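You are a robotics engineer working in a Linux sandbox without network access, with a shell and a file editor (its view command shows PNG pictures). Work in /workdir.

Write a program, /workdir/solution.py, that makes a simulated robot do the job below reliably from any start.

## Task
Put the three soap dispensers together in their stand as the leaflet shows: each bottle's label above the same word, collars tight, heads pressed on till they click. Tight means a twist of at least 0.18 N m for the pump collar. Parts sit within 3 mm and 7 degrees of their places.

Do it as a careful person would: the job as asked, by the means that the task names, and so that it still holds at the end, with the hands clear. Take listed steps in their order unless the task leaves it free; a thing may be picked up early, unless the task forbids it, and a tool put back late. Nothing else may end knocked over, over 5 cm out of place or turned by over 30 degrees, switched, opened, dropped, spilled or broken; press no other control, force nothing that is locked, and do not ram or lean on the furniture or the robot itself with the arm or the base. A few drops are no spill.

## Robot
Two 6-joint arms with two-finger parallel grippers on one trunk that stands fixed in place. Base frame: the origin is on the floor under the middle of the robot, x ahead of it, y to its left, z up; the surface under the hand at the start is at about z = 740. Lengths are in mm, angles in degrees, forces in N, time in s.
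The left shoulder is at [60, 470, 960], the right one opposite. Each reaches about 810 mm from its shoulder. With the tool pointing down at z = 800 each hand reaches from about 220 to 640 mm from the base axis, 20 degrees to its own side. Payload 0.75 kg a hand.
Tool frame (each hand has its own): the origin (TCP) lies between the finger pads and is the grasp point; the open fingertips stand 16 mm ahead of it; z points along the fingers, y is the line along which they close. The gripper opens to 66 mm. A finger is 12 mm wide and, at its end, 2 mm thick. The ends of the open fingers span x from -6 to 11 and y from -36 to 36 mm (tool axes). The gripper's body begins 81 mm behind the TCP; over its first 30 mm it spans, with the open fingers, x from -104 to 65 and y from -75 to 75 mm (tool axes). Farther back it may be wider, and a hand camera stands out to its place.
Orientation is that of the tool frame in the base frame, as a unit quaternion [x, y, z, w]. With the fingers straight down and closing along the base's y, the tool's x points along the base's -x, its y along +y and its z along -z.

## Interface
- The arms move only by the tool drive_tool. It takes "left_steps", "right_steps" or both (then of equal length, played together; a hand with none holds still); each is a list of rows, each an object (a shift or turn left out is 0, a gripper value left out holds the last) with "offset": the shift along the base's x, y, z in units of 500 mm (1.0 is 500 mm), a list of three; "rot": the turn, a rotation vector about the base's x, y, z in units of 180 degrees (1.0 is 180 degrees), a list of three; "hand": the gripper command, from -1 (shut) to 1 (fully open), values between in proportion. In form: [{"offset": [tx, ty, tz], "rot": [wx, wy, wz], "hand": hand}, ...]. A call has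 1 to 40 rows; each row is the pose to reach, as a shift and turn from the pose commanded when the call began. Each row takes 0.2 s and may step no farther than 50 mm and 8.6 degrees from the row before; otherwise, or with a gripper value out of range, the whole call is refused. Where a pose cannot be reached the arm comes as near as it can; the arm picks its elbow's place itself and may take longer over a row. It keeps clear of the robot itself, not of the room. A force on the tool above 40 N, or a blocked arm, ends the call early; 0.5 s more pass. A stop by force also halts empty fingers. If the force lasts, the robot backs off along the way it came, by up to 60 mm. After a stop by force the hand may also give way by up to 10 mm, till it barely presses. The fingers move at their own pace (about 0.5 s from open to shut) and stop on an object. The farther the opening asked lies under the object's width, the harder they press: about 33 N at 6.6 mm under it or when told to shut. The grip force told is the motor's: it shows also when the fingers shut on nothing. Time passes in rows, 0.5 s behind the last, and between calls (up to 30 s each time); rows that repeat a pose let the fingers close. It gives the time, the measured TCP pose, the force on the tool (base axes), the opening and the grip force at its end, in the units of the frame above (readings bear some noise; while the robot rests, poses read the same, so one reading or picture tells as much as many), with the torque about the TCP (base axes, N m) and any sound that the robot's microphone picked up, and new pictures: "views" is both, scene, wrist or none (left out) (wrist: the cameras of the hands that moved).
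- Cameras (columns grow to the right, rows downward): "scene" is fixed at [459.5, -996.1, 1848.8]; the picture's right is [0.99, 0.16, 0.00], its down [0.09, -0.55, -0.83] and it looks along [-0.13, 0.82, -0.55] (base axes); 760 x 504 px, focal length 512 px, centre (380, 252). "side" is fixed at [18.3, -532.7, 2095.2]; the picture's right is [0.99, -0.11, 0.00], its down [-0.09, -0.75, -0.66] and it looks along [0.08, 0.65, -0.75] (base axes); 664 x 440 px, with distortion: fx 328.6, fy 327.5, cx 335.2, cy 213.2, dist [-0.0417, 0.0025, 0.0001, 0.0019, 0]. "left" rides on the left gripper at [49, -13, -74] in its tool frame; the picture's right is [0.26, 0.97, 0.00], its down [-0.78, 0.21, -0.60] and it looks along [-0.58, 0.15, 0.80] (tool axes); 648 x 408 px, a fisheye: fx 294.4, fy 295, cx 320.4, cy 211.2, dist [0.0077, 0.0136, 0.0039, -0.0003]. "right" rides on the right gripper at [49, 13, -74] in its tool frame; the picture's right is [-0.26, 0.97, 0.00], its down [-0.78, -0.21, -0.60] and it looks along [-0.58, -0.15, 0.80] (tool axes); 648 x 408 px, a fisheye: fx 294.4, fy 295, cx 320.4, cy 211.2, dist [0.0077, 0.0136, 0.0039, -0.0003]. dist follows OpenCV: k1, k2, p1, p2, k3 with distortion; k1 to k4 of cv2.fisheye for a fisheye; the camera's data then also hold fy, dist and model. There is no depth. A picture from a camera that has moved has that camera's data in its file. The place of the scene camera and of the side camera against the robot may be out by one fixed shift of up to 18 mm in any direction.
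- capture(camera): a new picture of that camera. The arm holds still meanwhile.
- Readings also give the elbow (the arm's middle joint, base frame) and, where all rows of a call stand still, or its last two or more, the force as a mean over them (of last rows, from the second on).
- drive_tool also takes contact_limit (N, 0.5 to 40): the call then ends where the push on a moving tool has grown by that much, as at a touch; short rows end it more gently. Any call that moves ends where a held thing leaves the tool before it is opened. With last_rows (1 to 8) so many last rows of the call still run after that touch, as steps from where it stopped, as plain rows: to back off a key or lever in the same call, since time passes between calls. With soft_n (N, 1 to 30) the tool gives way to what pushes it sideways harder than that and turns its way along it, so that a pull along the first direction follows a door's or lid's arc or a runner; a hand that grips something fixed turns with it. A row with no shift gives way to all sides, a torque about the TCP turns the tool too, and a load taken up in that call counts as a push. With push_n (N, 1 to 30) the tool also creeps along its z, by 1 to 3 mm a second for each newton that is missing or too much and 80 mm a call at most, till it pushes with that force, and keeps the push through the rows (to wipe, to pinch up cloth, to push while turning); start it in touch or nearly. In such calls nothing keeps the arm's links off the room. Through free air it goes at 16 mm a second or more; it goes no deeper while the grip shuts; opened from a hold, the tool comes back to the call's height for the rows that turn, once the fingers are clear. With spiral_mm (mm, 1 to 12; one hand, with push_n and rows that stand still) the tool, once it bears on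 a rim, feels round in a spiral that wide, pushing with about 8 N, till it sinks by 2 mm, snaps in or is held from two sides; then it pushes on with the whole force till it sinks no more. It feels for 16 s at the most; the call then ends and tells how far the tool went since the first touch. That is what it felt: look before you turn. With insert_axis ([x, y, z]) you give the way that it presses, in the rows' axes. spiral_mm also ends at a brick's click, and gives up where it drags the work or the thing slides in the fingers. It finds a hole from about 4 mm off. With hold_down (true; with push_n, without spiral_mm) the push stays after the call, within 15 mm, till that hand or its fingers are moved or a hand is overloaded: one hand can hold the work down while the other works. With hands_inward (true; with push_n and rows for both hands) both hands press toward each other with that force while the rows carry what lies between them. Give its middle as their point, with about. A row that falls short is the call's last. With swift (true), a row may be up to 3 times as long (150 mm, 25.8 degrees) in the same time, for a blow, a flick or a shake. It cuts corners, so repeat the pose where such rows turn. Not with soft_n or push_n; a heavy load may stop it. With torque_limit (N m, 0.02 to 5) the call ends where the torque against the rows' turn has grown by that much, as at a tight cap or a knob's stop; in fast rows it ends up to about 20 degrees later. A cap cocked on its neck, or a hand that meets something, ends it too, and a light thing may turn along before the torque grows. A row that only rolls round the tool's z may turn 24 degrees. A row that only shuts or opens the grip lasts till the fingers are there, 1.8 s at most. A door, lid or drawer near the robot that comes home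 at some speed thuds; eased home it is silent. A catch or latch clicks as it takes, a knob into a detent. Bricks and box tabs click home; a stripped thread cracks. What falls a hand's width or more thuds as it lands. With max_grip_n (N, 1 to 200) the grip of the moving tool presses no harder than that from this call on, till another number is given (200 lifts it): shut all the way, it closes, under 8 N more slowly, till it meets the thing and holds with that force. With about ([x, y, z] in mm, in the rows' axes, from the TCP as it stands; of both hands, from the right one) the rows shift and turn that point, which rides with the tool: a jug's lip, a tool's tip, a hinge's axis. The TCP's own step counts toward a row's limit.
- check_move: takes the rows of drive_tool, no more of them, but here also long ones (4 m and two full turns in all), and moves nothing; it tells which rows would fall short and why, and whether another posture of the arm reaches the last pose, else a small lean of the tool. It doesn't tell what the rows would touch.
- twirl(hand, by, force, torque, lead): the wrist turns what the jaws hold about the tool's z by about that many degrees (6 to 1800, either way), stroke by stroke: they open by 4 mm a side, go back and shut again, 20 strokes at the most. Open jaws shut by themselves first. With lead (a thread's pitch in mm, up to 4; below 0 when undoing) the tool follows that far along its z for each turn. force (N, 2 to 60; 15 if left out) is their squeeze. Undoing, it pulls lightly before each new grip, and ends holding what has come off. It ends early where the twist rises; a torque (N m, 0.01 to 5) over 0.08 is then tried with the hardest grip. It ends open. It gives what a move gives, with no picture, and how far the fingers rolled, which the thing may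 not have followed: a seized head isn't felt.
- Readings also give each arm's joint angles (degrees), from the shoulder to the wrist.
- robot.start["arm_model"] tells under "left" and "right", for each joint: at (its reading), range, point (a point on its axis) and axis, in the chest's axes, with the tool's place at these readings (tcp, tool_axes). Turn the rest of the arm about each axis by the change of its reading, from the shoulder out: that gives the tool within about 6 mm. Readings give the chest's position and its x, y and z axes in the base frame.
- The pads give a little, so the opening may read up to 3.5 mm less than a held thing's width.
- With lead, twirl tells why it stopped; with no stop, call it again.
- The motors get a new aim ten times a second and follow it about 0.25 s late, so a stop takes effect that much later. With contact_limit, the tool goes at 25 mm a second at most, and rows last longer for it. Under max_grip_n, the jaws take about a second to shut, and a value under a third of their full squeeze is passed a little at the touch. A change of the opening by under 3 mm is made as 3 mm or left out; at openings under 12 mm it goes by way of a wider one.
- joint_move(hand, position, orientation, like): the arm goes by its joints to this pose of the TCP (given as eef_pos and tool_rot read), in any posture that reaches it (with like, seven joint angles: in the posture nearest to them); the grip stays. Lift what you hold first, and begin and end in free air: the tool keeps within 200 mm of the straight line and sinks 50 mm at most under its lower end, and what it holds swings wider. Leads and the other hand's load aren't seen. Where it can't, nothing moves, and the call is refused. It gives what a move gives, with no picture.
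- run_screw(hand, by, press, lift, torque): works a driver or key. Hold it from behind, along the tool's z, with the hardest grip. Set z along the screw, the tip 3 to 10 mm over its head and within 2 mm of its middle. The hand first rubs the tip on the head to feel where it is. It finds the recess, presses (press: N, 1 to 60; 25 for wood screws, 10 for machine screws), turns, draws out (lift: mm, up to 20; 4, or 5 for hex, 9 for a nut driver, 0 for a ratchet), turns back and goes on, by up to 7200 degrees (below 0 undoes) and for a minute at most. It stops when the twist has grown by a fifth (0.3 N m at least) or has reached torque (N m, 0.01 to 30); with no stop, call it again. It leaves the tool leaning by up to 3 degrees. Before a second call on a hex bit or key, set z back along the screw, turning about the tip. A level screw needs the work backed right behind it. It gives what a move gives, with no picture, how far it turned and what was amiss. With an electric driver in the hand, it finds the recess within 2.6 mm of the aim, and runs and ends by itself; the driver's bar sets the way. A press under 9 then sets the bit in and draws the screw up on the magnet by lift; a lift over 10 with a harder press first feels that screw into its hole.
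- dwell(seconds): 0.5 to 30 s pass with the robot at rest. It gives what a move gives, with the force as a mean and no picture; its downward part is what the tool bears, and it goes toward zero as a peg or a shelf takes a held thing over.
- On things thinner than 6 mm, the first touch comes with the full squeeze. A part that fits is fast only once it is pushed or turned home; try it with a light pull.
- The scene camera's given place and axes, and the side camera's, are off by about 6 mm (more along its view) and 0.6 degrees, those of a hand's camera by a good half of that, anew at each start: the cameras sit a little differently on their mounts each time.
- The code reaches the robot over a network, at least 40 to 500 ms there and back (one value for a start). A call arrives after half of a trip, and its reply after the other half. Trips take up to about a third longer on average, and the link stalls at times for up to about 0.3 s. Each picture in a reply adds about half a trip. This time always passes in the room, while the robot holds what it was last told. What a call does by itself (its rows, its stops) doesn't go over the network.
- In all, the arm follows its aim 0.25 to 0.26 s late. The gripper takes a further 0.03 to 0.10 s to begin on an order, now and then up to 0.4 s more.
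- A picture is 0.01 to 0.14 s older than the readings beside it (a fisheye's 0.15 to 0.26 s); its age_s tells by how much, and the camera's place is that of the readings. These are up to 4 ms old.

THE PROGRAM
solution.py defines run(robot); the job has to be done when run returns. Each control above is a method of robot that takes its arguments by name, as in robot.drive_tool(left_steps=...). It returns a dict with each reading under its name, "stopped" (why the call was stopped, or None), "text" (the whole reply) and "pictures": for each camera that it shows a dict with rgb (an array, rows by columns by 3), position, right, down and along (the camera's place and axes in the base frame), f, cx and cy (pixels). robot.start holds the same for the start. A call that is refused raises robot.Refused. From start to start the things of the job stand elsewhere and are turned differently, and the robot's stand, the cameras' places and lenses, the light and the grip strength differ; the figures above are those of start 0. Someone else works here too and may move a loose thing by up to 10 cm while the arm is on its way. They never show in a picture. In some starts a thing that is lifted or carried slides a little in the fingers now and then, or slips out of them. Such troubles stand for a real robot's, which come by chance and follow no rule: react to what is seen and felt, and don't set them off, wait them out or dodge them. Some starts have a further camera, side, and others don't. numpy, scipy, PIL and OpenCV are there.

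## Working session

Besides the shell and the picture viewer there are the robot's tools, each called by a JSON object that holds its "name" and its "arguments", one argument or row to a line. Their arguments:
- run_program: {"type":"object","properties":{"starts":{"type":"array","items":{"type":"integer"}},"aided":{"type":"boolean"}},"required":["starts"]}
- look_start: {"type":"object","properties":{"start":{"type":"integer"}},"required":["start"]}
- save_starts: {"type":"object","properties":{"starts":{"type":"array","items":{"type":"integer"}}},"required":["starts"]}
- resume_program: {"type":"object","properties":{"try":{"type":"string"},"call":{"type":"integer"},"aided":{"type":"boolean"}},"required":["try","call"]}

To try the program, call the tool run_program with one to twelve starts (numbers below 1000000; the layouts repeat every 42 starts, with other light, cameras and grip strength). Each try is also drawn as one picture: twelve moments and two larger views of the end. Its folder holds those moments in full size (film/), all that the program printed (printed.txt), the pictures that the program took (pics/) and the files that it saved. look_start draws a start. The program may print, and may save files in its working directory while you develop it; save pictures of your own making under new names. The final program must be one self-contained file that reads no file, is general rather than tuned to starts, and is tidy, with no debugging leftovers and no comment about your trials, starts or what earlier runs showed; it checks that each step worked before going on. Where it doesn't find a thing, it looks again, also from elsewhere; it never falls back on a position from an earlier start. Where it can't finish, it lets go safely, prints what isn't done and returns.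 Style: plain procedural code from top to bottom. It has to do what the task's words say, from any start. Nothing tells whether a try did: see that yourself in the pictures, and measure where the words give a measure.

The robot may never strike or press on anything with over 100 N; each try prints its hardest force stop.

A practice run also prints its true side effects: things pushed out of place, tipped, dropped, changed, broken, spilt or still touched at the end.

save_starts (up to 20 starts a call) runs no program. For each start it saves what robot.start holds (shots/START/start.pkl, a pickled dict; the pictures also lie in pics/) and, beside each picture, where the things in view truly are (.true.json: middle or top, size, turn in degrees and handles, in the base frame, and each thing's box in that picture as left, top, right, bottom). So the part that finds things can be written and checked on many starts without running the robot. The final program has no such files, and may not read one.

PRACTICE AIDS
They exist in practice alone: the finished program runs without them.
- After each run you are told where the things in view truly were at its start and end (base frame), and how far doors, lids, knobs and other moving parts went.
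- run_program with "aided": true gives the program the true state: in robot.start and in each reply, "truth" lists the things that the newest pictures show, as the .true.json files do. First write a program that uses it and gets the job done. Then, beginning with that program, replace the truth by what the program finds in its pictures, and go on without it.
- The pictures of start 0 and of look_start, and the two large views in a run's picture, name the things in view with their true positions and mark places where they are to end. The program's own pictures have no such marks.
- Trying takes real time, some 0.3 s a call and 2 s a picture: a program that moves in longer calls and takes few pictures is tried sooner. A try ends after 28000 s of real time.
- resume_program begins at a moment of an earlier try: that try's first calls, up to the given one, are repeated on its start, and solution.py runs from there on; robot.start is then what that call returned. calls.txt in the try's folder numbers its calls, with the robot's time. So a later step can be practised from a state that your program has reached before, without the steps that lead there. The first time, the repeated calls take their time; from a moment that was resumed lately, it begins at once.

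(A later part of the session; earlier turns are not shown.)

View /workdir/view/a.png

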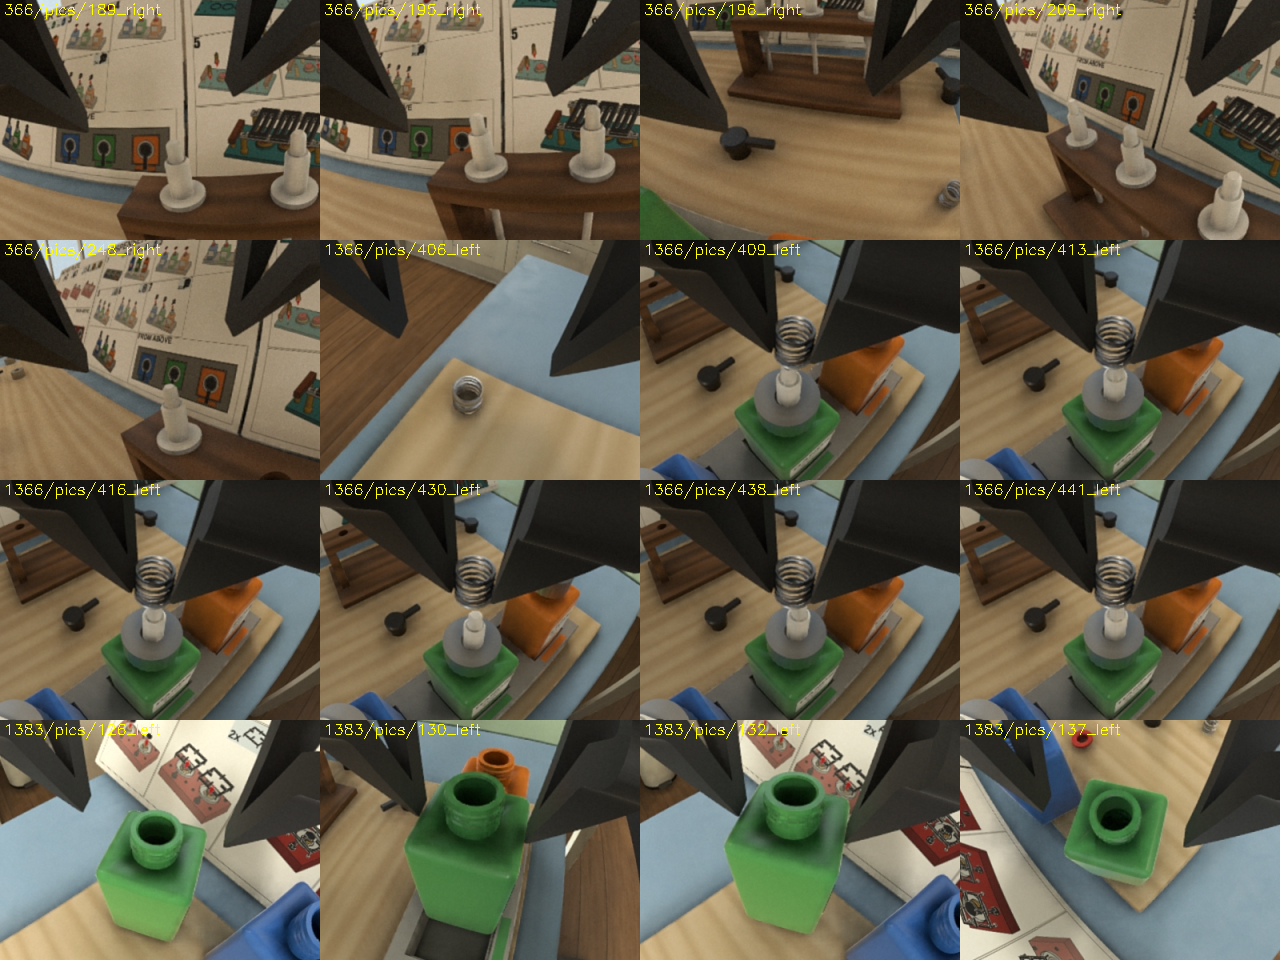

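```bash
cd /workdir; cat src/*.py > solution.py; python -m py_compile solution.py && wc -l solution.py; cp solution.py final_v2.py; cp -r src src_v2; awk 'length>125' solution.py
```

```text
2440 solution.py
```

{"name": "run_program", "arguments": {
  "starts": [1394,1396,1403,1407,1410,1414,1415,1416,1417,1419,1422,1527]
}}

```text
start 1394: the program ran to its end; ended at 1131 s after 414 calls; force stops 0; side effects: none; picture: runs/029_start1394/film.png
truly, at the start (base frame, mm): dispenser stand middle [595.0, 260.0, 769.0], turned 97.0 degrees; blue dispenser bottle middle [352.0, 490.0, 805.0], turned -64.0 degrees; neck seal middle [498.0, 617.0, 756.0], turned -75.0 degrees; soap pump middle [548.0, -57.0, 816.0], turned -90.0 degrees; pump spring middle [382.0, 82.0, 760.0], turned -113.0 degrees; green dispenser bottle middle [530.0, 518.0, 805.0], turned -31.0 degrees; neck seal middle [631.0, 543.0, 750.0], turned -33.0 degrees; soap pump middle [548.0, -112.0, 816.0], turned -90.0 degrees; pump spring middle [587.0, 80.0, 760.0], turned -105.0 degrees; orange dispenser bottle middle [428.0, 495.0, 805.0], turned 13.0 degrees; neck seal middle [426.0, 295.0, 756.0], turned 179.0 degrees; soap pump middle [548.0, -167.0, 816.0], turned -90.0 degrees; pump spring middle [480.0, -177.0, 760.0], turned 161.0 degrees; pump collar middle [542.0, 449.0, 761.0], turned 107.0 degrees; pump head middle [433.0, -3.0, 762.0], turned 27.0 degrees; pump collar middle [393.0, 601.0, 761.0], turned 17.0 degrees
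truly, at the end (base frame, mm): dispenser stand middle [323.0, -52.0, 769.0], turned 90.0 degrees; blue dispenser bottle middle [324.0, -142.0, 817.0], turned 89.0 degrees; soap pump middle [323.0, 38.0, 854.0], turned -78.0 degrees; pump spring middle [323.0, 38.0, 888.0], turned 154.0 degrees; green dispenser bottle middle [323.0, -52.0, 817.0], turned 89.0 degrees; soap pump middle [324.0, -52.0, 854.0], turned -68.0 degrees; pump spring middle [324.0, -53.0, 888.0], turned -122.0 degrees; orange dispenser bottle middle [323.0, 38.0, 817.0], turned 89.0 degrees; soap pump middle [324.0, -142.0, 854.0], turned -71.0 degrees; pump spring middle [324.0, -142.0, 888.0], turned -169.0 degrees; pump collar middle [323.0, -52.0, 871.0], turned 35.0 degrees; pump head middle [336.0, -142.0, 907.0], turned 89.0 degrees; pump collar middle [323.0, 38.0, 871.0], turned -70.0 degrees; pump head middle [335.0, 38.0, 907.0], turned 91.0 degrees; pump collar middle [324.0, -142.0, 871.0], turned -107.0 degrees; pump head middle [335.0, -52.0, 907.0], turned 91.0 degrees
Dispenser 1: done
Dispenser 2: done
Dispenser 3: done

start 1396: the program ran to its end; ended at 1175 s after 444 calls; force stops 0; side effects: none; picture: runs/029_start1396/film.png
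truly, at the start (base frame, mm): dispenser stand middle [511.0, 99.0, 769.0], turned 0.0 degrees; blue dispenser bottle middle [331.0, 509.0, 805.0], turned -2.0 degrees; neck seal middle [387.0, 297.0, 756.0], turned -149.0 degrees; soap pump middle [568.0, -47.0, 816.0], turned -89.0 degrees; pump spring middle [636.0, 276.0, 760.0], turned -54.0 degrees; green dispenser bottle middle [573.0, 495.0, 805.0], turned 59.0 degrees; neck seal middle [373.0, 452.0, 756.0], turned 46.0 degrees; soap pump middle [569.0, -102.0, 816.0], turned -89.0 degrees; pump spring middle [355.0, -210.0, 760.0], turned -164.0 degrees; orange dispenser bottle middle [571.0, 590.0, 805.0], turned 24.0 degrees; neck seal middle [469.0, 620.0, 756.0], turned 94.0 degrees; soap pump middle [569.0, -157.0, 816.0], turned -89.0 degrees; pump spring middle [595.0, 197.0, 760.0], turned 107.0 degrees; pump collar middle [321.0, 445.0, 761.0], turned -16.0 degrees; pump head middle [606.0, -252.0, 762.0], turned 71.0 degrees; pump collar middle [317.0, 64.0, 761.0], turned 74.0 degrees
truly, at the end (base frame, mm): dispenser stand middle [340.0, -56.0, 769.0], turned -88.0 degrees; blue dispenser bottle middle [337.0, 34.0, 817.0], turned -88.0 degrees; neck seal middle [338.0, 34.0, 869.0], turned 177.0 degrees; soap pump middle [338.0, 34.0, 854.0], turned -60.0 degrees; pump spring middle [340.0, -56.0, 888.0], turned -97.0 degrees; green dispenser bottle middle [340.0, -56.0, 817.0], turned -89.0 degrees; neck seal middle [343.0, -146.0, 869.0], turned 136.0 degrees; soap pump middle [343.0, -146.0, 854.0], turned -74.0 degrees; pump spring middle [343.0, -146.0, 888.0], turned -154.0 degrees; orange dispenser bottle middle [343.0, -146.0, 817.0], turned -89.0 degrees; soap pump middle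 [341.0, -56.0, 854.0], turned -61.0 degrees; pump spring middle [338.0, 34.0, 888.0], turned 81.0 degrees; pump collar middle [340.0, -56.0, 871.0], turned 69.0 degrees; pump head middle [331.0, -146.0, 907.0], turned -88.0 degrees; pump collar middle [337.0, 34.0, 871.0], turned 65.0 degrees; pump head middle [327.0, 33.0, 907.0], turned -88.0 degrees
Setback: the stand is no longer where it was.
Dispenser 1: done
Dispenser 2: done
Dispenser 3: done

start 1403: the program ran to its end; ended at 1319 s after 450 calls; force stops 0; side effects: none; picture: runs/029_start1403/film.png
truly, at the start (base frame, mm): dispenser stand middle [522.0, -24.0, 769.0], turned 95.0 degrees; blue dispenser bottle middle [396.0, 343.0, 805.0], turned -162.0 degrees; neck seal middle [423.0, 263.0, 756.0], turned -94.0 degrees; soap pump middle [507.0, -278.0, 816.0], turned -89.0 degrees; pump spring middle [337.0, 91.0, 760.0], turned -8.0 degrees; green dispenser bottle middle [612.0, 185.0, 794.0], turned 180.0 degrees; neck seal middle [343.0, 174.0, 756.0], turned -135.0 degrees; soap pump middle [508.0, -333.0, 816.0], turned -89.0 degrees; pump spring middle [312.0, -410.0, 760.0], turned 124.0 degrees; orange dispenser bottle middle [374.0, -135.0, 805.0], turned 145.0 degrees; neck seal middle [292.0, 211.0, 756.0], turned -173.0 degrees; soap pump middle [509.0, -388.0, 816.0], turned -89.0 degrees; pump spring middle [375.0, 79.0, 760.0], turned 13.0 degrees; pump collar middle [504.0, 406.0, 757.0], turned 143.0 degrees; pump head middle [317.0, -266.0, 762.0], turned 151.0 degrees; pump collar middle [437.0, 0.0, 761.0], turned 37.0 degrees
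truly, at the end (base frame, mm): dispenser stand middle [304.0, -51.0, 769.0], turned 88.0 degrees; blue dispenser bottle middle [301.0, -141.0, 817.0], turned 87.0 degrees; soap pump middle [305.0, -51.0, 854.0], turned -49.0 degrees; pump spring middle [307.0, 39.0, 888.0], turned -28.0 degrees; green dispenser bottle middle [305.0, -51.0, 817.0], turned 87.0 degrees; soap pump middle [307.0, 39.0, 854.0], turned -47.0 degrees; pump spring middle [301.0, -140.0, 888.0], turned 137.0 degrees; orange dispenser bottle middle [308.0, 39.0, 817.0], turned 87.0 degrees; soap pump middle [300.0, -141.0, 854.0], turned -78.0 degrees; pump spring middle [306.0, -51.0, 888.0], turned 10.0 degrees; pump collar middle [301.0, -141.0, 871.0], turned -59.0 degrees; pump head middle [312.0, -142.0, 907.0], turned 87.0 degrees; pump collar middle [305.0, -51.0, 871.0], turned -2.0 degrees; pump head middle [319.0, 38.0, 907.0], turned 88.0 degrees; pump collar middle [308.0, 39.0, 871.0], turned -45.0 degrees; pump head middle [316.0, -52.0, 907.0], turned 88.0 degrees
Setback: a move ended early: stopped in row 5 (right hand): the held thing left the tool; the commanded pose is now the measured one.
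Setback: the bottle has left the hand.
Dispenser 1: done
Dispenser 2: done
Dispenser 3: done

start 1407: the program ran to its end; ended at 1129 s after 429 calls; force stops 0; side effects: none; picture: runs/029_start1407/film.png
truly, at the start (base frame, mm): dispenser stand middle [585.0, 99.0, 769.0], turned 102.0 degrees; blue dispenser bottle middle [579.0, 330.0, 805.0], turned 132.0 degrees; neck seal middle [483.0, 369.0, 756.0], turned -95.0 degrees; soap pump middle [560.0, -197.0, 816.0], turned -91.0 degrees; pump spring middle [607.0, -117.0, 760.0], turned 95.0 degrees; green dispenser bottle middle [408.0, 456.0, 805.0], turned 139.0 degrees; neck seal middle [492.0, 445.0, 756.0], turned -151.0 degrees; soap pump middle [560.0, -252.0, 816.0], turned -91.0 degrees; pump spring middle [305.0, 70.0, 760.0], turned 170.0 degrees; orange dispenser bottle middle [559.0, 557.0, 765.0], turned -177.0 degrees; neck seal middle [455.0, 6.0, 756.0], turned -18.0 degrees; soap pump middle [559.0, -307.0, 816.0], turned -91.0 degrees; pump spring middle [420.0, -164.0, 760.0], turned -26.0 degrees; pump collar middle [464.0, 56.0, 761.0], turned 19.0 degrees; pump head middle [348.0, -259.0, 762.0], turned 173.0 degrees; pump collar middle [429.0, -116.0, 761.0], turned -98.0 degrees
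truly, at the end (base frame, mm): dispenser stand middle [335.0, -52.0, 769.0], turned 88.0 degrees; blue dispenser bottle middle [331.0, -142.0, 817.0], turned 87.0 degrees; neck seal middle [335.0, -53.0, 869.0], turned -125.0 degrees; soap pump middle [339.0, 37.0, 854.0], turned -66.0 degrees; pump spring middle [332.0, -141.0, 888.0], turned -82.0 degrees; green dispenser bottle middle [335.0, -53.0, 817.0], turned 87.0 degrees; neck seal middle [331.0, -142.0, 869.0], turned -101.0 degrees; soap pump middle [335.0, -53.0, 854.0], turned -59.0 degrees; pump spring middle [340.0, 38.0, 888.0], turned 168.0 degrees; orange dispenser bottle middle [340.0, 38.0, 817.0], turned 87.0 degrees; neck seal middle [340.0, 37.0, 869.0], turned 177.0 degrees; soap pump middle [332.0, -142.0, 854.0], turned -61.0 degrees; pump spring middle [335.0, -53.0, 888.0], turned -14.0 degrees; pump collar middle [335.0, -53.0, 871.0], turned 146.0 degrees; pump head middle [344.0, -142.0, 907.0], turned 87.0 degrees; pump collar middle [331.0, -142.0, 871.0], turned -37.0 degrees
Setback: the head is no longer where it was.
Dispenser 1: done
Dispenser 2: done
Dispenser 3: done

start 1410: the program ran to its end; ended at 1523 s after 470 calls; force stops 0; side effects: none; picture: runs/029_start1410/film.png
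truly, at the start (base frame, mm): dispenser stand middle [476.0, 330.0, 769.0], turned -84.0 degrees; blue dispenser bottle middle [612.0, 440.0, 805.0], turned -28.0 degrees; neck seal middle [502.0, 568.0, 756.0], turned -58.0 degrees; soap pump middle [543.0, 27.0, 816.0], turned -90.0 degrees; pump spring middle [652.0, 265.0, 748.0], turned 20.0 degrees; green dispenser bottle middle [584.0, 659.0, 805.0], turned 22.0 degrees; neck seal middle [387.0, 412.0, 756.0], turned 21.0 degrees; soap pump middle [543.0, -28.0, 816.0], turned -90.0 degrees; pump spring middle [464.0, 15.0, 760.0], turned -34.0 degrees; orange dispenser bottle middle [318.0, 532.0, 805.0], turned 128.0 degrees; neck seal middle [295.0, 468.0, 756.0], turned 120.0 degrees; soap pump middle [543.0, -83.0, 816.0], turned -90.0 degrees; pump collar middle [306.0, 258.0, 761.0], turned 100.0 degrees; pump head middle [376.0, 101.0, 762.0], turned 133.0 degrees; pump collar middle [322.0, 166.0, 761.0], turned 79.0 degrees; pump head middle [655.0, -112.0, 750.0], turned 10.0 degrees
truly, at the end (base frame, mm): dispenser stand middle [319.0, -45.0, 769.0], turned -89.0 degrees; blue dispenser bottle middle [318.0, 45.0, 817.0], turned -91.0 degrees; soap pump middle [319.0, -135.0, 854.0], turned -122.0 degrees; pump spring middle [320.0, -45.0, 888.0], turned -26.0 degrees; green dispenser bottle middle [319.0, -45.0, 817.0], turned -90.0 degrees; soap pump middle [319.0, -45.0, 854.0], turned -72.0 degrees; orange dispenser bottle middle [320.0, -135.0, 817.0], turned -90.0 degrees; soap pump middle [318.0, 45.0, 854.0], turned -81.0 degrees; pump spring middle [320.0, -135.0, 888.0], turned 153.0 degrees; pump collar middle [318.0, 45.0, 871.0], turned 70.0 degrees; pump head middle [307.0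, 45.0, 907.0], turned -89.0 degrees; pump collar middle [319.0, -45.0, 871.0], turned 80.0 degrees; pump head middle [308.0, -135.0, 907.0], turned -90.0 degrees; pump collar middle [320.0, -135.0, 871.0], turned -178.0 degrees; pump head middle [307.0, -45.0, 907.0], turned -90.0 degrees; dispenser board middle [444.0, 262.0, 746.0], turned -90.0 degrees
Setback: the head is no longer where it was.
Setback: the spring did not come between the fingers.
Dispenser 1: done
Dispenser 2: done
Dispenser 3: done

start 1414: the program ran to its end; ended at 1294 s after 467 calls; force stops 0; side effects: none; picture: runs/029_start1414/film.png
truly, at the start (base frame, mm): dispenser stand middle [509.0, 80.0, 769.0], turned -89.0 degrees; blue dispenser bottle middle [455.0, 386.0, 805.0], turned -112.0 degrees; soap pump middle [552.0, -154.0, 816.0], turned -89.0 degrees; pump spring middle [571.0, 81.0, 760.0], turned 180.0 degrees; green dispenser bottle middle [479.0, 548.0, 800.0], turned 46.0 degrees; neck seal middle [407.0, 163.0, 756.0], turned -90.0 degrees; soap pump middle [553.0, -209.0, 816.0], turned -89.0 degrees; pump spring middle [427.0, 53.0, 760.0], turned -117.0 degrees; orange dispenser bottle middle [314.0, 79.0, 805.0], turned -75.0 degrees; neck seal middle [364.0, 275.0, 756.0], turned -4.0 degrees; soap pump middle [554.0, -264.0, 816.0], turned -89.0 degrees; pump spring middle [348.0, -261.0, 760.0], turned -15.0 degrees; pump collar middle [392.0, 471.0, 761.0], turned -139.0 degrees; pump head middle [296.0, -38.0, 762.0], turned 31.0 degrees; pump collar middle [349.0, 341.0, 761.0], turned -43.0 degrees; pump head middle [637.0, -117.0, 750.0], turned 47.0 degrees
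truly, at the end (base frame, mm): dispenser stand middle [328.0, -51.0, 769.0], turned -88.0 degrees; blue dispenser bottle middle [325.0, 40.0, 817.0], turned -89.0 degrees; soap pump middle [325.0, 40.0, 854.0], turned -57.0 degrees; pump spring middle [328.0, -51.0, 888.0], turned 157.0 degrees; green dispenser bottle middle [329.0, -51.0, 817.0], turned -88.0 degrees; soap pump middle [330.0, -140.0, 854.0], turned 82.0 degrees; orange dispenser bottle middle [330.0, -141.0, 817.0], turned -88.0 degrees; soap pump middle [328.0, -51.0, 854.0], turned -44.0 degrees; pump spring middle [330.0, -139.0, 888.0], turned 1.0 degrees; pump collar middle [329.0, -51.0, 871.0], turned 89.0 degrees; pump head middle [316.0, -51.0, 907.0], turned -88.0 degrees; pump collar middle [325.0, 40.0, 871.0], turned -83.0 degrees; pump head middle [314.0, 40.0, 907.0], turned -89.0 degrees; pump collar middle [330.0, -141.0, 871.0], turned -144.0 degrees; pump head middle [318.0, -140.0, 907.0], turned -87.0 degrees; pump holder middle [552.0, -211.0, 794.0], turned -89.0 degrees
Dispenser 1: done
Dispenser 2: done
Dispenser 3: done

start 1415: the program ran to its end; ended at 1373 s after 490 calls; force stops 0; side effects: none; picture: runs/029_start1415/film.png
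truly, at the start (base frame, mm): dispenser stand middle [556.0, 207.0, 769.0], turned 115.0 degrees; blue dispenser bottle middle [463.0, 391.0, 805.0], turned 78.0 degrees; neck seal middle [544.0, 626.0, 750.0], turned -119.0 degrees; soap pump middle [556.0, -55.0, 816.0], turned -89.0 degrees; pump spring middle [311.0, -39.0, 760.0], turned 59.0 degrees; green dispenser bottle middle [522.0, 696.0, 765.0], turned -24.0 degrees; neck seal middle [438.0, 153.0, 756.0], turned -174.0 degrees; soap pump middle [556.0, -110.0, 816.0], turned -89.0 degrees; pump spring middle [407.0, -132.0, 760.0], turned 80.0 degrees; orange dispenser bottle middle [565.0, 513.0, 805.0], turned 100.0 degrees; neck seal middle [623.0, 467.0, 756.0], turned -11.0 degrees; soap pump middle [557.0, -165.0, 816.0], turned -89.0 degrees; pump spring middle [342.0, -91.0, 760.0], turned 70.0 degrees; pump collar middle [304.0, 369.0, 761.0], turned 140.0 degrees; pump head middle [310.0, 57.0, 762.0], turned -105.0 degrees; pump collar middle [342.0, 549.0, 761.0], turned 148.0 degrees
truly, at the end (base frame, mm): dispenser stand middle [330.0, -52.0, 769.0], turned 92.0 degrees; blue dispenser bottle middle [334.0, -141.0, 817.0], turned 92.0 degrees; pump spring middle [327.0, 38.0, 888.0], turned 76.0 degrees; green dispenser bottle middle [330.0, -51.0, 817.0], turned 92.0 degrees; neck seal middle [334.0, -142.0, 869.0], turned -59.0 degrees; soap pump middle [327.0, 39.0, 854.0], turned -62.0 degrees; pump spring middle [334.0, -142.0, 888.0], turned 68.0 degrees; orange dispenser bottle middle [327.0, 38.0, 817.0], turned 91.0 degrees; soap pump middle [334.0, -142.0, 854.0], turned -90.0 degrees; pump spring middle [331.0, -50.0, 888.0], turned 24.0 degrees; pump collar middle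 [334.0, -141.0, 871.0], turned -7.0 degrees; pump head middle [339.0, 39.0, 907.0], turned 92.0 degrees; pump collar middle [327.0, 38.0, 871.0], turned 58.0 degrees; pump head middle [343.0, -51.0, 907.0], turned 93.0 degrees; pump collar middle [330.0, -51.0, 871.0], turned 178.0 degrees; pump head middle [346.0, -141.0, 907.0], turned 92.0 degrees
Setback: the spring is no longer where it was.
Dispenser 1: done
Dispenser 2: done
Dispenser 3: done

start 1416: the program ran to its end; ended at 1370 s after 440 calls; force stops 0; side effects: none; picture: runs/029_start1416/film.png
truly, at the start (base frame, mm): dispenser stand middle [564.0, 120.0, 769.0], turned -92.0 degrees; blue dispenser bottle middle [616.0, 522.0, 805.0], turned 47.0 degrees; neck seal middle [629.0, 335.0, 756.0], turned 12.0 degrees; soap pump middle [597.0, -117.0, 816.0], turned -92.0 degrees; pump spring middle [480.0, 330.0, 760.0], turned 52.0 degrees; green dispenser bottle middle [374.0, 391.0, 805.0], turned -143.0 degrees; soap pump middle [596.0, -171.0, 816.0], turned -92.0 degrees; pump spring middle [337.0, -156.0, 760.0], turned -42.0 degrees; orange dispenser bottle middle [655.0, 196.0, 805.0], turned 73.0 degrees; neck seal middle [481.0, 2.0, 756.0], turned -14.0 degrees; soap pump middle [594.0, -226.0, 816.0], turned -92.0 degrees; pump spring middle [368.0, -88.0, 760.0], turned 68.0 degrees; pump collar middle [535.0, 365.0, 761.0], turned -102.0 degrees; pump head middle [391.0, 145.0, 762.0], turned -124.0 degrees; pump collar middle [503.0, 433.0, 761.0], turned 8.0 degrees; pump head middle [396.0, -246.0, 762.0], turned 125.0 degrees
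truly, at the end (base frame, mm): dispenser stand middle [381.0, -44.0, 769.0], turned -90.0 degrees; blue dispenser bottle middle [381.0, 46.0, 817.0], turned -91.0 degrees; soap pump middle [380.0, -134.0, 854.0], turned -104.0 degrees; green dispenser bottle middle [381.0, -44.0, 817.0], turned -91.0 degrees; soap pump middle [381.0, 46.0, 854.0], turned -97.0 degrees; pump spring middle [380.0, -135.0, 888.0], turned -46.0 degrees; orange dispenser bottle middle [380.0, -134.0, 817.0], turned -91.0 degrees; soap pump middle [380.0, -44.0, 854.0], turned -69.0 degrees; pump spring middle [381.0, -44.0, 888.0], turned 86.0 degrees; pump collar middle [381.0, -44.0, 871.0], turned -168.0 degrees; pump head middle [370.0, 46.0, 907.0], turned -90.0 degrees; pump collar middle [380.0, -134.0, 871.0], turned 178.0 degrees; pump head middle [369.0, -44.0, 907.0], turned -90.0 degrees; pump collar middle [381.0, 46.0, 871.0], turned 1.0 degrees; pump head middle [368.0, -134.0, 907.0], turned -90.0 degrees
Setback: the collar did not come between the fingers.
Setback: a move ended early: stopped in row 3 (left hand): the held thing left the tool; the commanded pose is now the measured one.
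Setback: the seal has left the hand.
Setback: the pump did not come between the fingers.
Dispenser 1: done
Dispenser 2: done
Dispenser 3: done

start 1417: the program ran to its end; ended at 1237 s after 499 calls; force stops 0; side effects: none; picture: runs/029_start1417/film.png
truly, at the start (base frame, mm): dispenser stand middle [512.0, -76.0, 768.0], turned -179.0 degrees; blue dispenser bottle middle [496.0, 91.0, 805.0], turned 10.0 degrees; neck seal middle [300.0, 9.0, 756.0], turned -65.0 degrees; soap pump middle [546.0, -274.0, 816.0], turned -90.0 degrees; pump spring middle [420.0, -148.0, 760.0], turned -176.0 degrees; green dispenser bottle middle [618.0, 120.0, 805.0], turned 71.0 degrees; neck seal middle [334.0, 127.0, 756.0], turned -16.0 degrees; soap pump middle [545.0, -329.0, 816.0], turned -90.0 degrees; pump spring middle [407.0, 190.0, 760.0], turned -103.0 degrees; orange dispenser bottle middle [581.0, 363.0, 805.0], turned 122.0 degrees; neck seal middle [583.0, 295.0, 756.0], turned -117.0 degrees; soap pump middle [545.0, -384.0, 816.0], turned -90.0 degrees; pump spring middle [293.0, 99.0, 760.0], turned -167.0 degrees; pump collar middle [341.0, 333.0, 761.0], turned 73.0 degrees; pump head middle [352.0, -172.0, 762.0], turned -123.0 degrees; pump collar middle [421.0, -191.0, 761.0], turned -88.0 degrees
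truly, at the end (base frame, mm): dispenser stand middle [313.0, -52.0, 769.0], turned 89.0 degrees; blue dispenser bottle middle [312.0, -141.0, 817.0], turned 88.0 degrees; soap pump middle [314.0, 38.0, 854.0], turned -58.0 degrees; pump spring middle [313.0, -141.0, 888.0], turned 166.0 degrees; green dispenser bottle middle [313.0, -51.0, 817.0], turned 88.0 degrees; neck seal middle [314.0, 39.0, 869.0], turned -30.0 degrees; soap pump middle [312.0, -51.0, 854.0], turned -40.0 degrees; pump spring middle [312.0, -52.0, 888.0], turned -167.0 degrees; orange dispenser bottle middle [315.0, 39.0, 817.0], turned 89.0 degrees; soap pump middle [312.0, -141.0, 854.0], turned -50.0 degrees; pump spring middle [314.0, 39.0, 888.0], turned -166.0 degrees; pump collar middle [315.0, 39.0, 871.0], turned 20.0 degrees; pump head middle [324.0, -141.0, 907.0], turned 90.0 degrees; pump collar middle [313.0, -51.0, 871.0], turned -86.0 degrees; pump collar middle [312.0, -141.0, 871.0], turned 46.0 degrees; pump head middle [325.0, 38.0, 907.0], turned 90.0 degrees
Setback: the stand is no longer where it was.
Dispenser 1: done
Dispenser 2: done
Dispenser 3: done

start 1419: the program ran to its end; ended at 1128 s after 428 calls; force stops 0; side effects: none; picture: runs/029_start1419/film.png
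truly, at the start (base frame, mm): dispenser stand middle [558.0, 135.0, 769.0], turned -90.0 degrees; blue dispenser bottle middle [419.0, 444.0, 805.0], turned -126.0 degrees; neck seal middle [658.0, 340.0, 756.0], turned 137.0 degrees; soap pump middle [598.0, -100.0, 816.0], turned -90.0 degrees; pump spring middle [329.0, 183.0, 760.0], turned -114.0 degrees; green dispenser bottle middle [496.0, 574.0, 805.0], turned -91.0 degrees; neck seal middle [447.0, 61.0, 756.0], turned 180.0 degrees; soap pump middle [598.0, -155.0, 816.0], turned -90.0 degrees; pump spring middle [389.0, -79.0, 760.0], turned 102.0 degrees; orange dispenser bottle middle [654.0, 87.0, 805.0], turned 70.0 degrees; neck seal middle [629.0, 258.0, 756.0], turned -86.0 degrees; soap pump middle [598.0, -210.0, 816.0], turned -90.0 degrees; pump spring middle [435.0, -273.0, 760.0], turned 32.0 degrees; pump collar middle [478.0, 227.0, 761.0], turned 44.0 degrees; pump head middle [665.0, 185.0, 762.0], turned -168.0 degrees; pump collar middle [358.0, 16.0, 761.0], turned 159.0 degrees
truly, at the end (base frame, mm): dispenser stand middle [379.0, -43.0, 769.0], turned -90.0 degrees; blue dispenser bottle middle [378.0, 47.0, 817.0], turned -91.0 degrees; soap pump middle [379.0, 48.0, 854.0], turned -62.0 degrees; green dispenser bottle middle [379.0, -44.0, 817.0], turned -90.0 degrees; soap pump middle [381.0, -133.0, 854.0], turned -77.0 degrees; orange dispenser bottle middle [380.0, -133.0, 817.0], turned -91.0 degrees; pump spring middle [380.0, -133.0, 888.0], turned 47.0 degrees; pump collar middle [378.0, 47.0, 871.0], turned -42.0 degrees; pump head middle [367.0, 48.0, 907.0], turned -89.0 degrees; pump collar middle [379.0, -44.0, 871.0], turned 116.0 degrees; pump head middle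 [367.0, -43.0, 907.0], turned -90.0 degrees; pump collar middle [380.0, -133.0, 871.0], turned -82.0 degrees; pump head middle [369.0, -133.0, 907.0], turned -90.0 degrees
Setback: the collar is no longer where it was.
Dispenser 1: done
Dispenser 2: done
Dispenser 3: done

start 1422: the program ran to its end; ended at 1275 s after 452 calls; force stops 0; side effects: none; picture: runs/029_start1422/film.png
truly, at the start (base frame, mm): dispenser stand middle [509.0, 68.0, 769.0], turned -89.0 degrees; blue dispenser bottle middle [664.0, 174.0, 795.0], turned 0.0 degrees; neck seal middle [353.0, 462.0, 756.0], turned 84.0 degrees; soap pump middle [554.0, -166.0, 816.0], turned -89.0 degrees; pump spring middle [464.0, 289.0, 760.0], turned -158.0 degrees; green dispenser bottle middle [512.0, 354.0, 805.0], turned -54.0 degrees; neck seal middle [370.0, 112.0, 756.0], turned -68.0 degrees; soap pump middle [555.0, -221.0, 816.0], turned -89.0 degrees; pump spring middle [603.0, 66.0, 760.0], turned 74.0 degrees; orange dispenser bottle middle [547.0, 468.0, 805.0], turned 102.0 degrees; neck seal middle [322.0, 317.0, 756.0], turned 122.0 degrees; soap pump middle [556.0, -276.0, 816.0], turned -89.0 degrees; pump spring middle [624.0, -121.0, 760.0], turned -86.0 degrees; pump collar middle [315.0, -29.0, 761.0], turned -137.0 degrees; pump head middle [413.0, -274.0, 762.0], turned -47.0 degrees; pump collar middle [390.0, 201.0, 761.0], turned 116.0 degrees
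truly, at the end (base frame, mm): dispenser stand middle [343.0, -38.0, 769.0], turned -85.0 degrees; blue dispenser bottle middle [335.0, 51.0, 817.0], turned -86.0 degrees; soap pump middle [335.0, 53.0, 854.0], turned -41.0 degrees; pump spring middle [335.0, 52.0, 888.0], turned 179.0 degrees; green dispenser bottle middle [342.0, -38.0, 817.0], turned -85.0 degrees; soap pump middle [351.0, -128.0, 854.0], turned -72.0 degrees; pump spring middle [343.0, -38.0, 888.0], turned 57.0 degrees; orange dispenser bottle middle [351.0, -127.0, 817.0], turned -86.0 degrees; soap pump middle [342.0, -37.0, 854.0], turned -56.0 degrees; pump spring middle [351.0, -128.0, 888.0], turned 85.0 degrees; pump collar middle [335.0, 51.0, 871.0], turned -140.0 degrees; pump head middle [331.0, -38.0, 907.0], turned -85.0 degrees; pump collar middle [342.0, -38.0, 871.0], turned 108.0 degrees; pump head middle [340.0, -129.0, 907.0], turned -84.0 degrees; pump collar middle [351.0, -127.0, 871.0], turned 159.0 degrees; pump head middle [323.0, 51.0, 907.0], turned -84.0 degrees
Setback: a move ended early: stopped in row 7 (left hand): the held thing left the tool; the commanded pose is now the measured one.
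Setback: the bottle has left the hand.
Dispenser 1: done
Dispenser 2: done
Dispenser 3: done

start 1527: the program ran to its end; ended at 1095 s after 435 calls; force stops 0; side effects: none; picture: runs/029_start1527/film.png
truly, at the start (base frame, mm): dispenser stand middle [612.0, 137.0, 769.0], turned -89.0 degrees; blue dispenser bottle middle [466.0, 616.0, 805.0], turned -121.0 degrees; neck seal middle [494.0, 429.0, 756.0], turned 48.0 degrees; soap pump middle [566.0, -58.0, 816.0], turned -90.0 degrees; pump spring middle [451.0, 93.0, 760.0], turned 180.0 degrees; green dispenser bottle middle [490.0, 318.0, 805.0], turned 6.0 degrees; soap pump middle [566.0, -113.0, 816.0], turned -90.0 degrees; pump spring middle [297.0, 224.0, 760.0], turned 18.0 degrees; orange dispenser bottle middle [351.0, 432.0, 805.0], turned -148.0 degrees; neck seal middle [393.0, 548.0, 756.0], turned -52.0 degrees; soap pump middle [566.0, -168.0, 816.0], turned -90.0 degrees; pump spring middle [348.0, 147.0, 760.0], turned -131.0 degrees; pump collar middle [513.0, 105.0, 761.0], turned 152.0 degrees; pump head middle [319.0, -20.0, 762.0], turned -1.0 degrees; pump collar middle [426.0, -18.0, 761.0], turned 51.0 degrees; pump head middle [351.0, -103.0, 762.0], turned -81.0 degrees
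truly, at the end (base frame, mm): dispenser stand middle [353.0, -42.0, 769.0], turned -88.0 degrees; blue dispenser bottle middle [350.0, 48.0, 817.0], turned -88.0 degrees; pump spring middle [353.0, -41.0, 888.0], turned 158.0 degrees; green dispenser bottle middle [353.0, -41.0, 817.0], turned -88.0 degrees; soap pump middle [350.0, 48.0, 854.0], turned -57.0 degrees; pump spring middle [350.0, 48.0, 888.0], turned 7.0 degrees; orange dispenser bottle middle [356.0, -131.0, 817.0], turned -89.0 degrees; soap pump middle [353.0, -41.0, 854.0], turned -59.0 degrees; pump collar middle [350.0, 48.0, 871.0], turned -23.0 degrees; pump head middle [338.0, 48.0, 907.0], turned -88.0 degrees; pump collar middle [356.0, -131.0, 871.0], turned 168.0 degrees; pump head middle [344.0, -132.0, 907.0], turned -89.0 degrees; pump collar middle [353.0, -41.0, 871.0], turned 64.0 degrees; pump head middle [342.0, -41.0, 907.0], turned -89.0 degrees; dispenser board middle [465.0, 177.0, 746.0], turned -90.0 degrees
Dispenser 1: done
Dispenser 2: done
Dispenser 3: done
```

```bash
cd /workdir; cmp solution.py final_v2.py && echo same; ls runs | tail -15; wc -l solution.py
```

```text
same
028_start1401
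028_start1443
028_start1485
029_start1394
029_start1396
029_start1403
029_start1407
029_start1410
029_start1414
029_start1415
029_start1416
029_start1417
029_start1419
029_start1422
029_start1527
2440 solution.py
```

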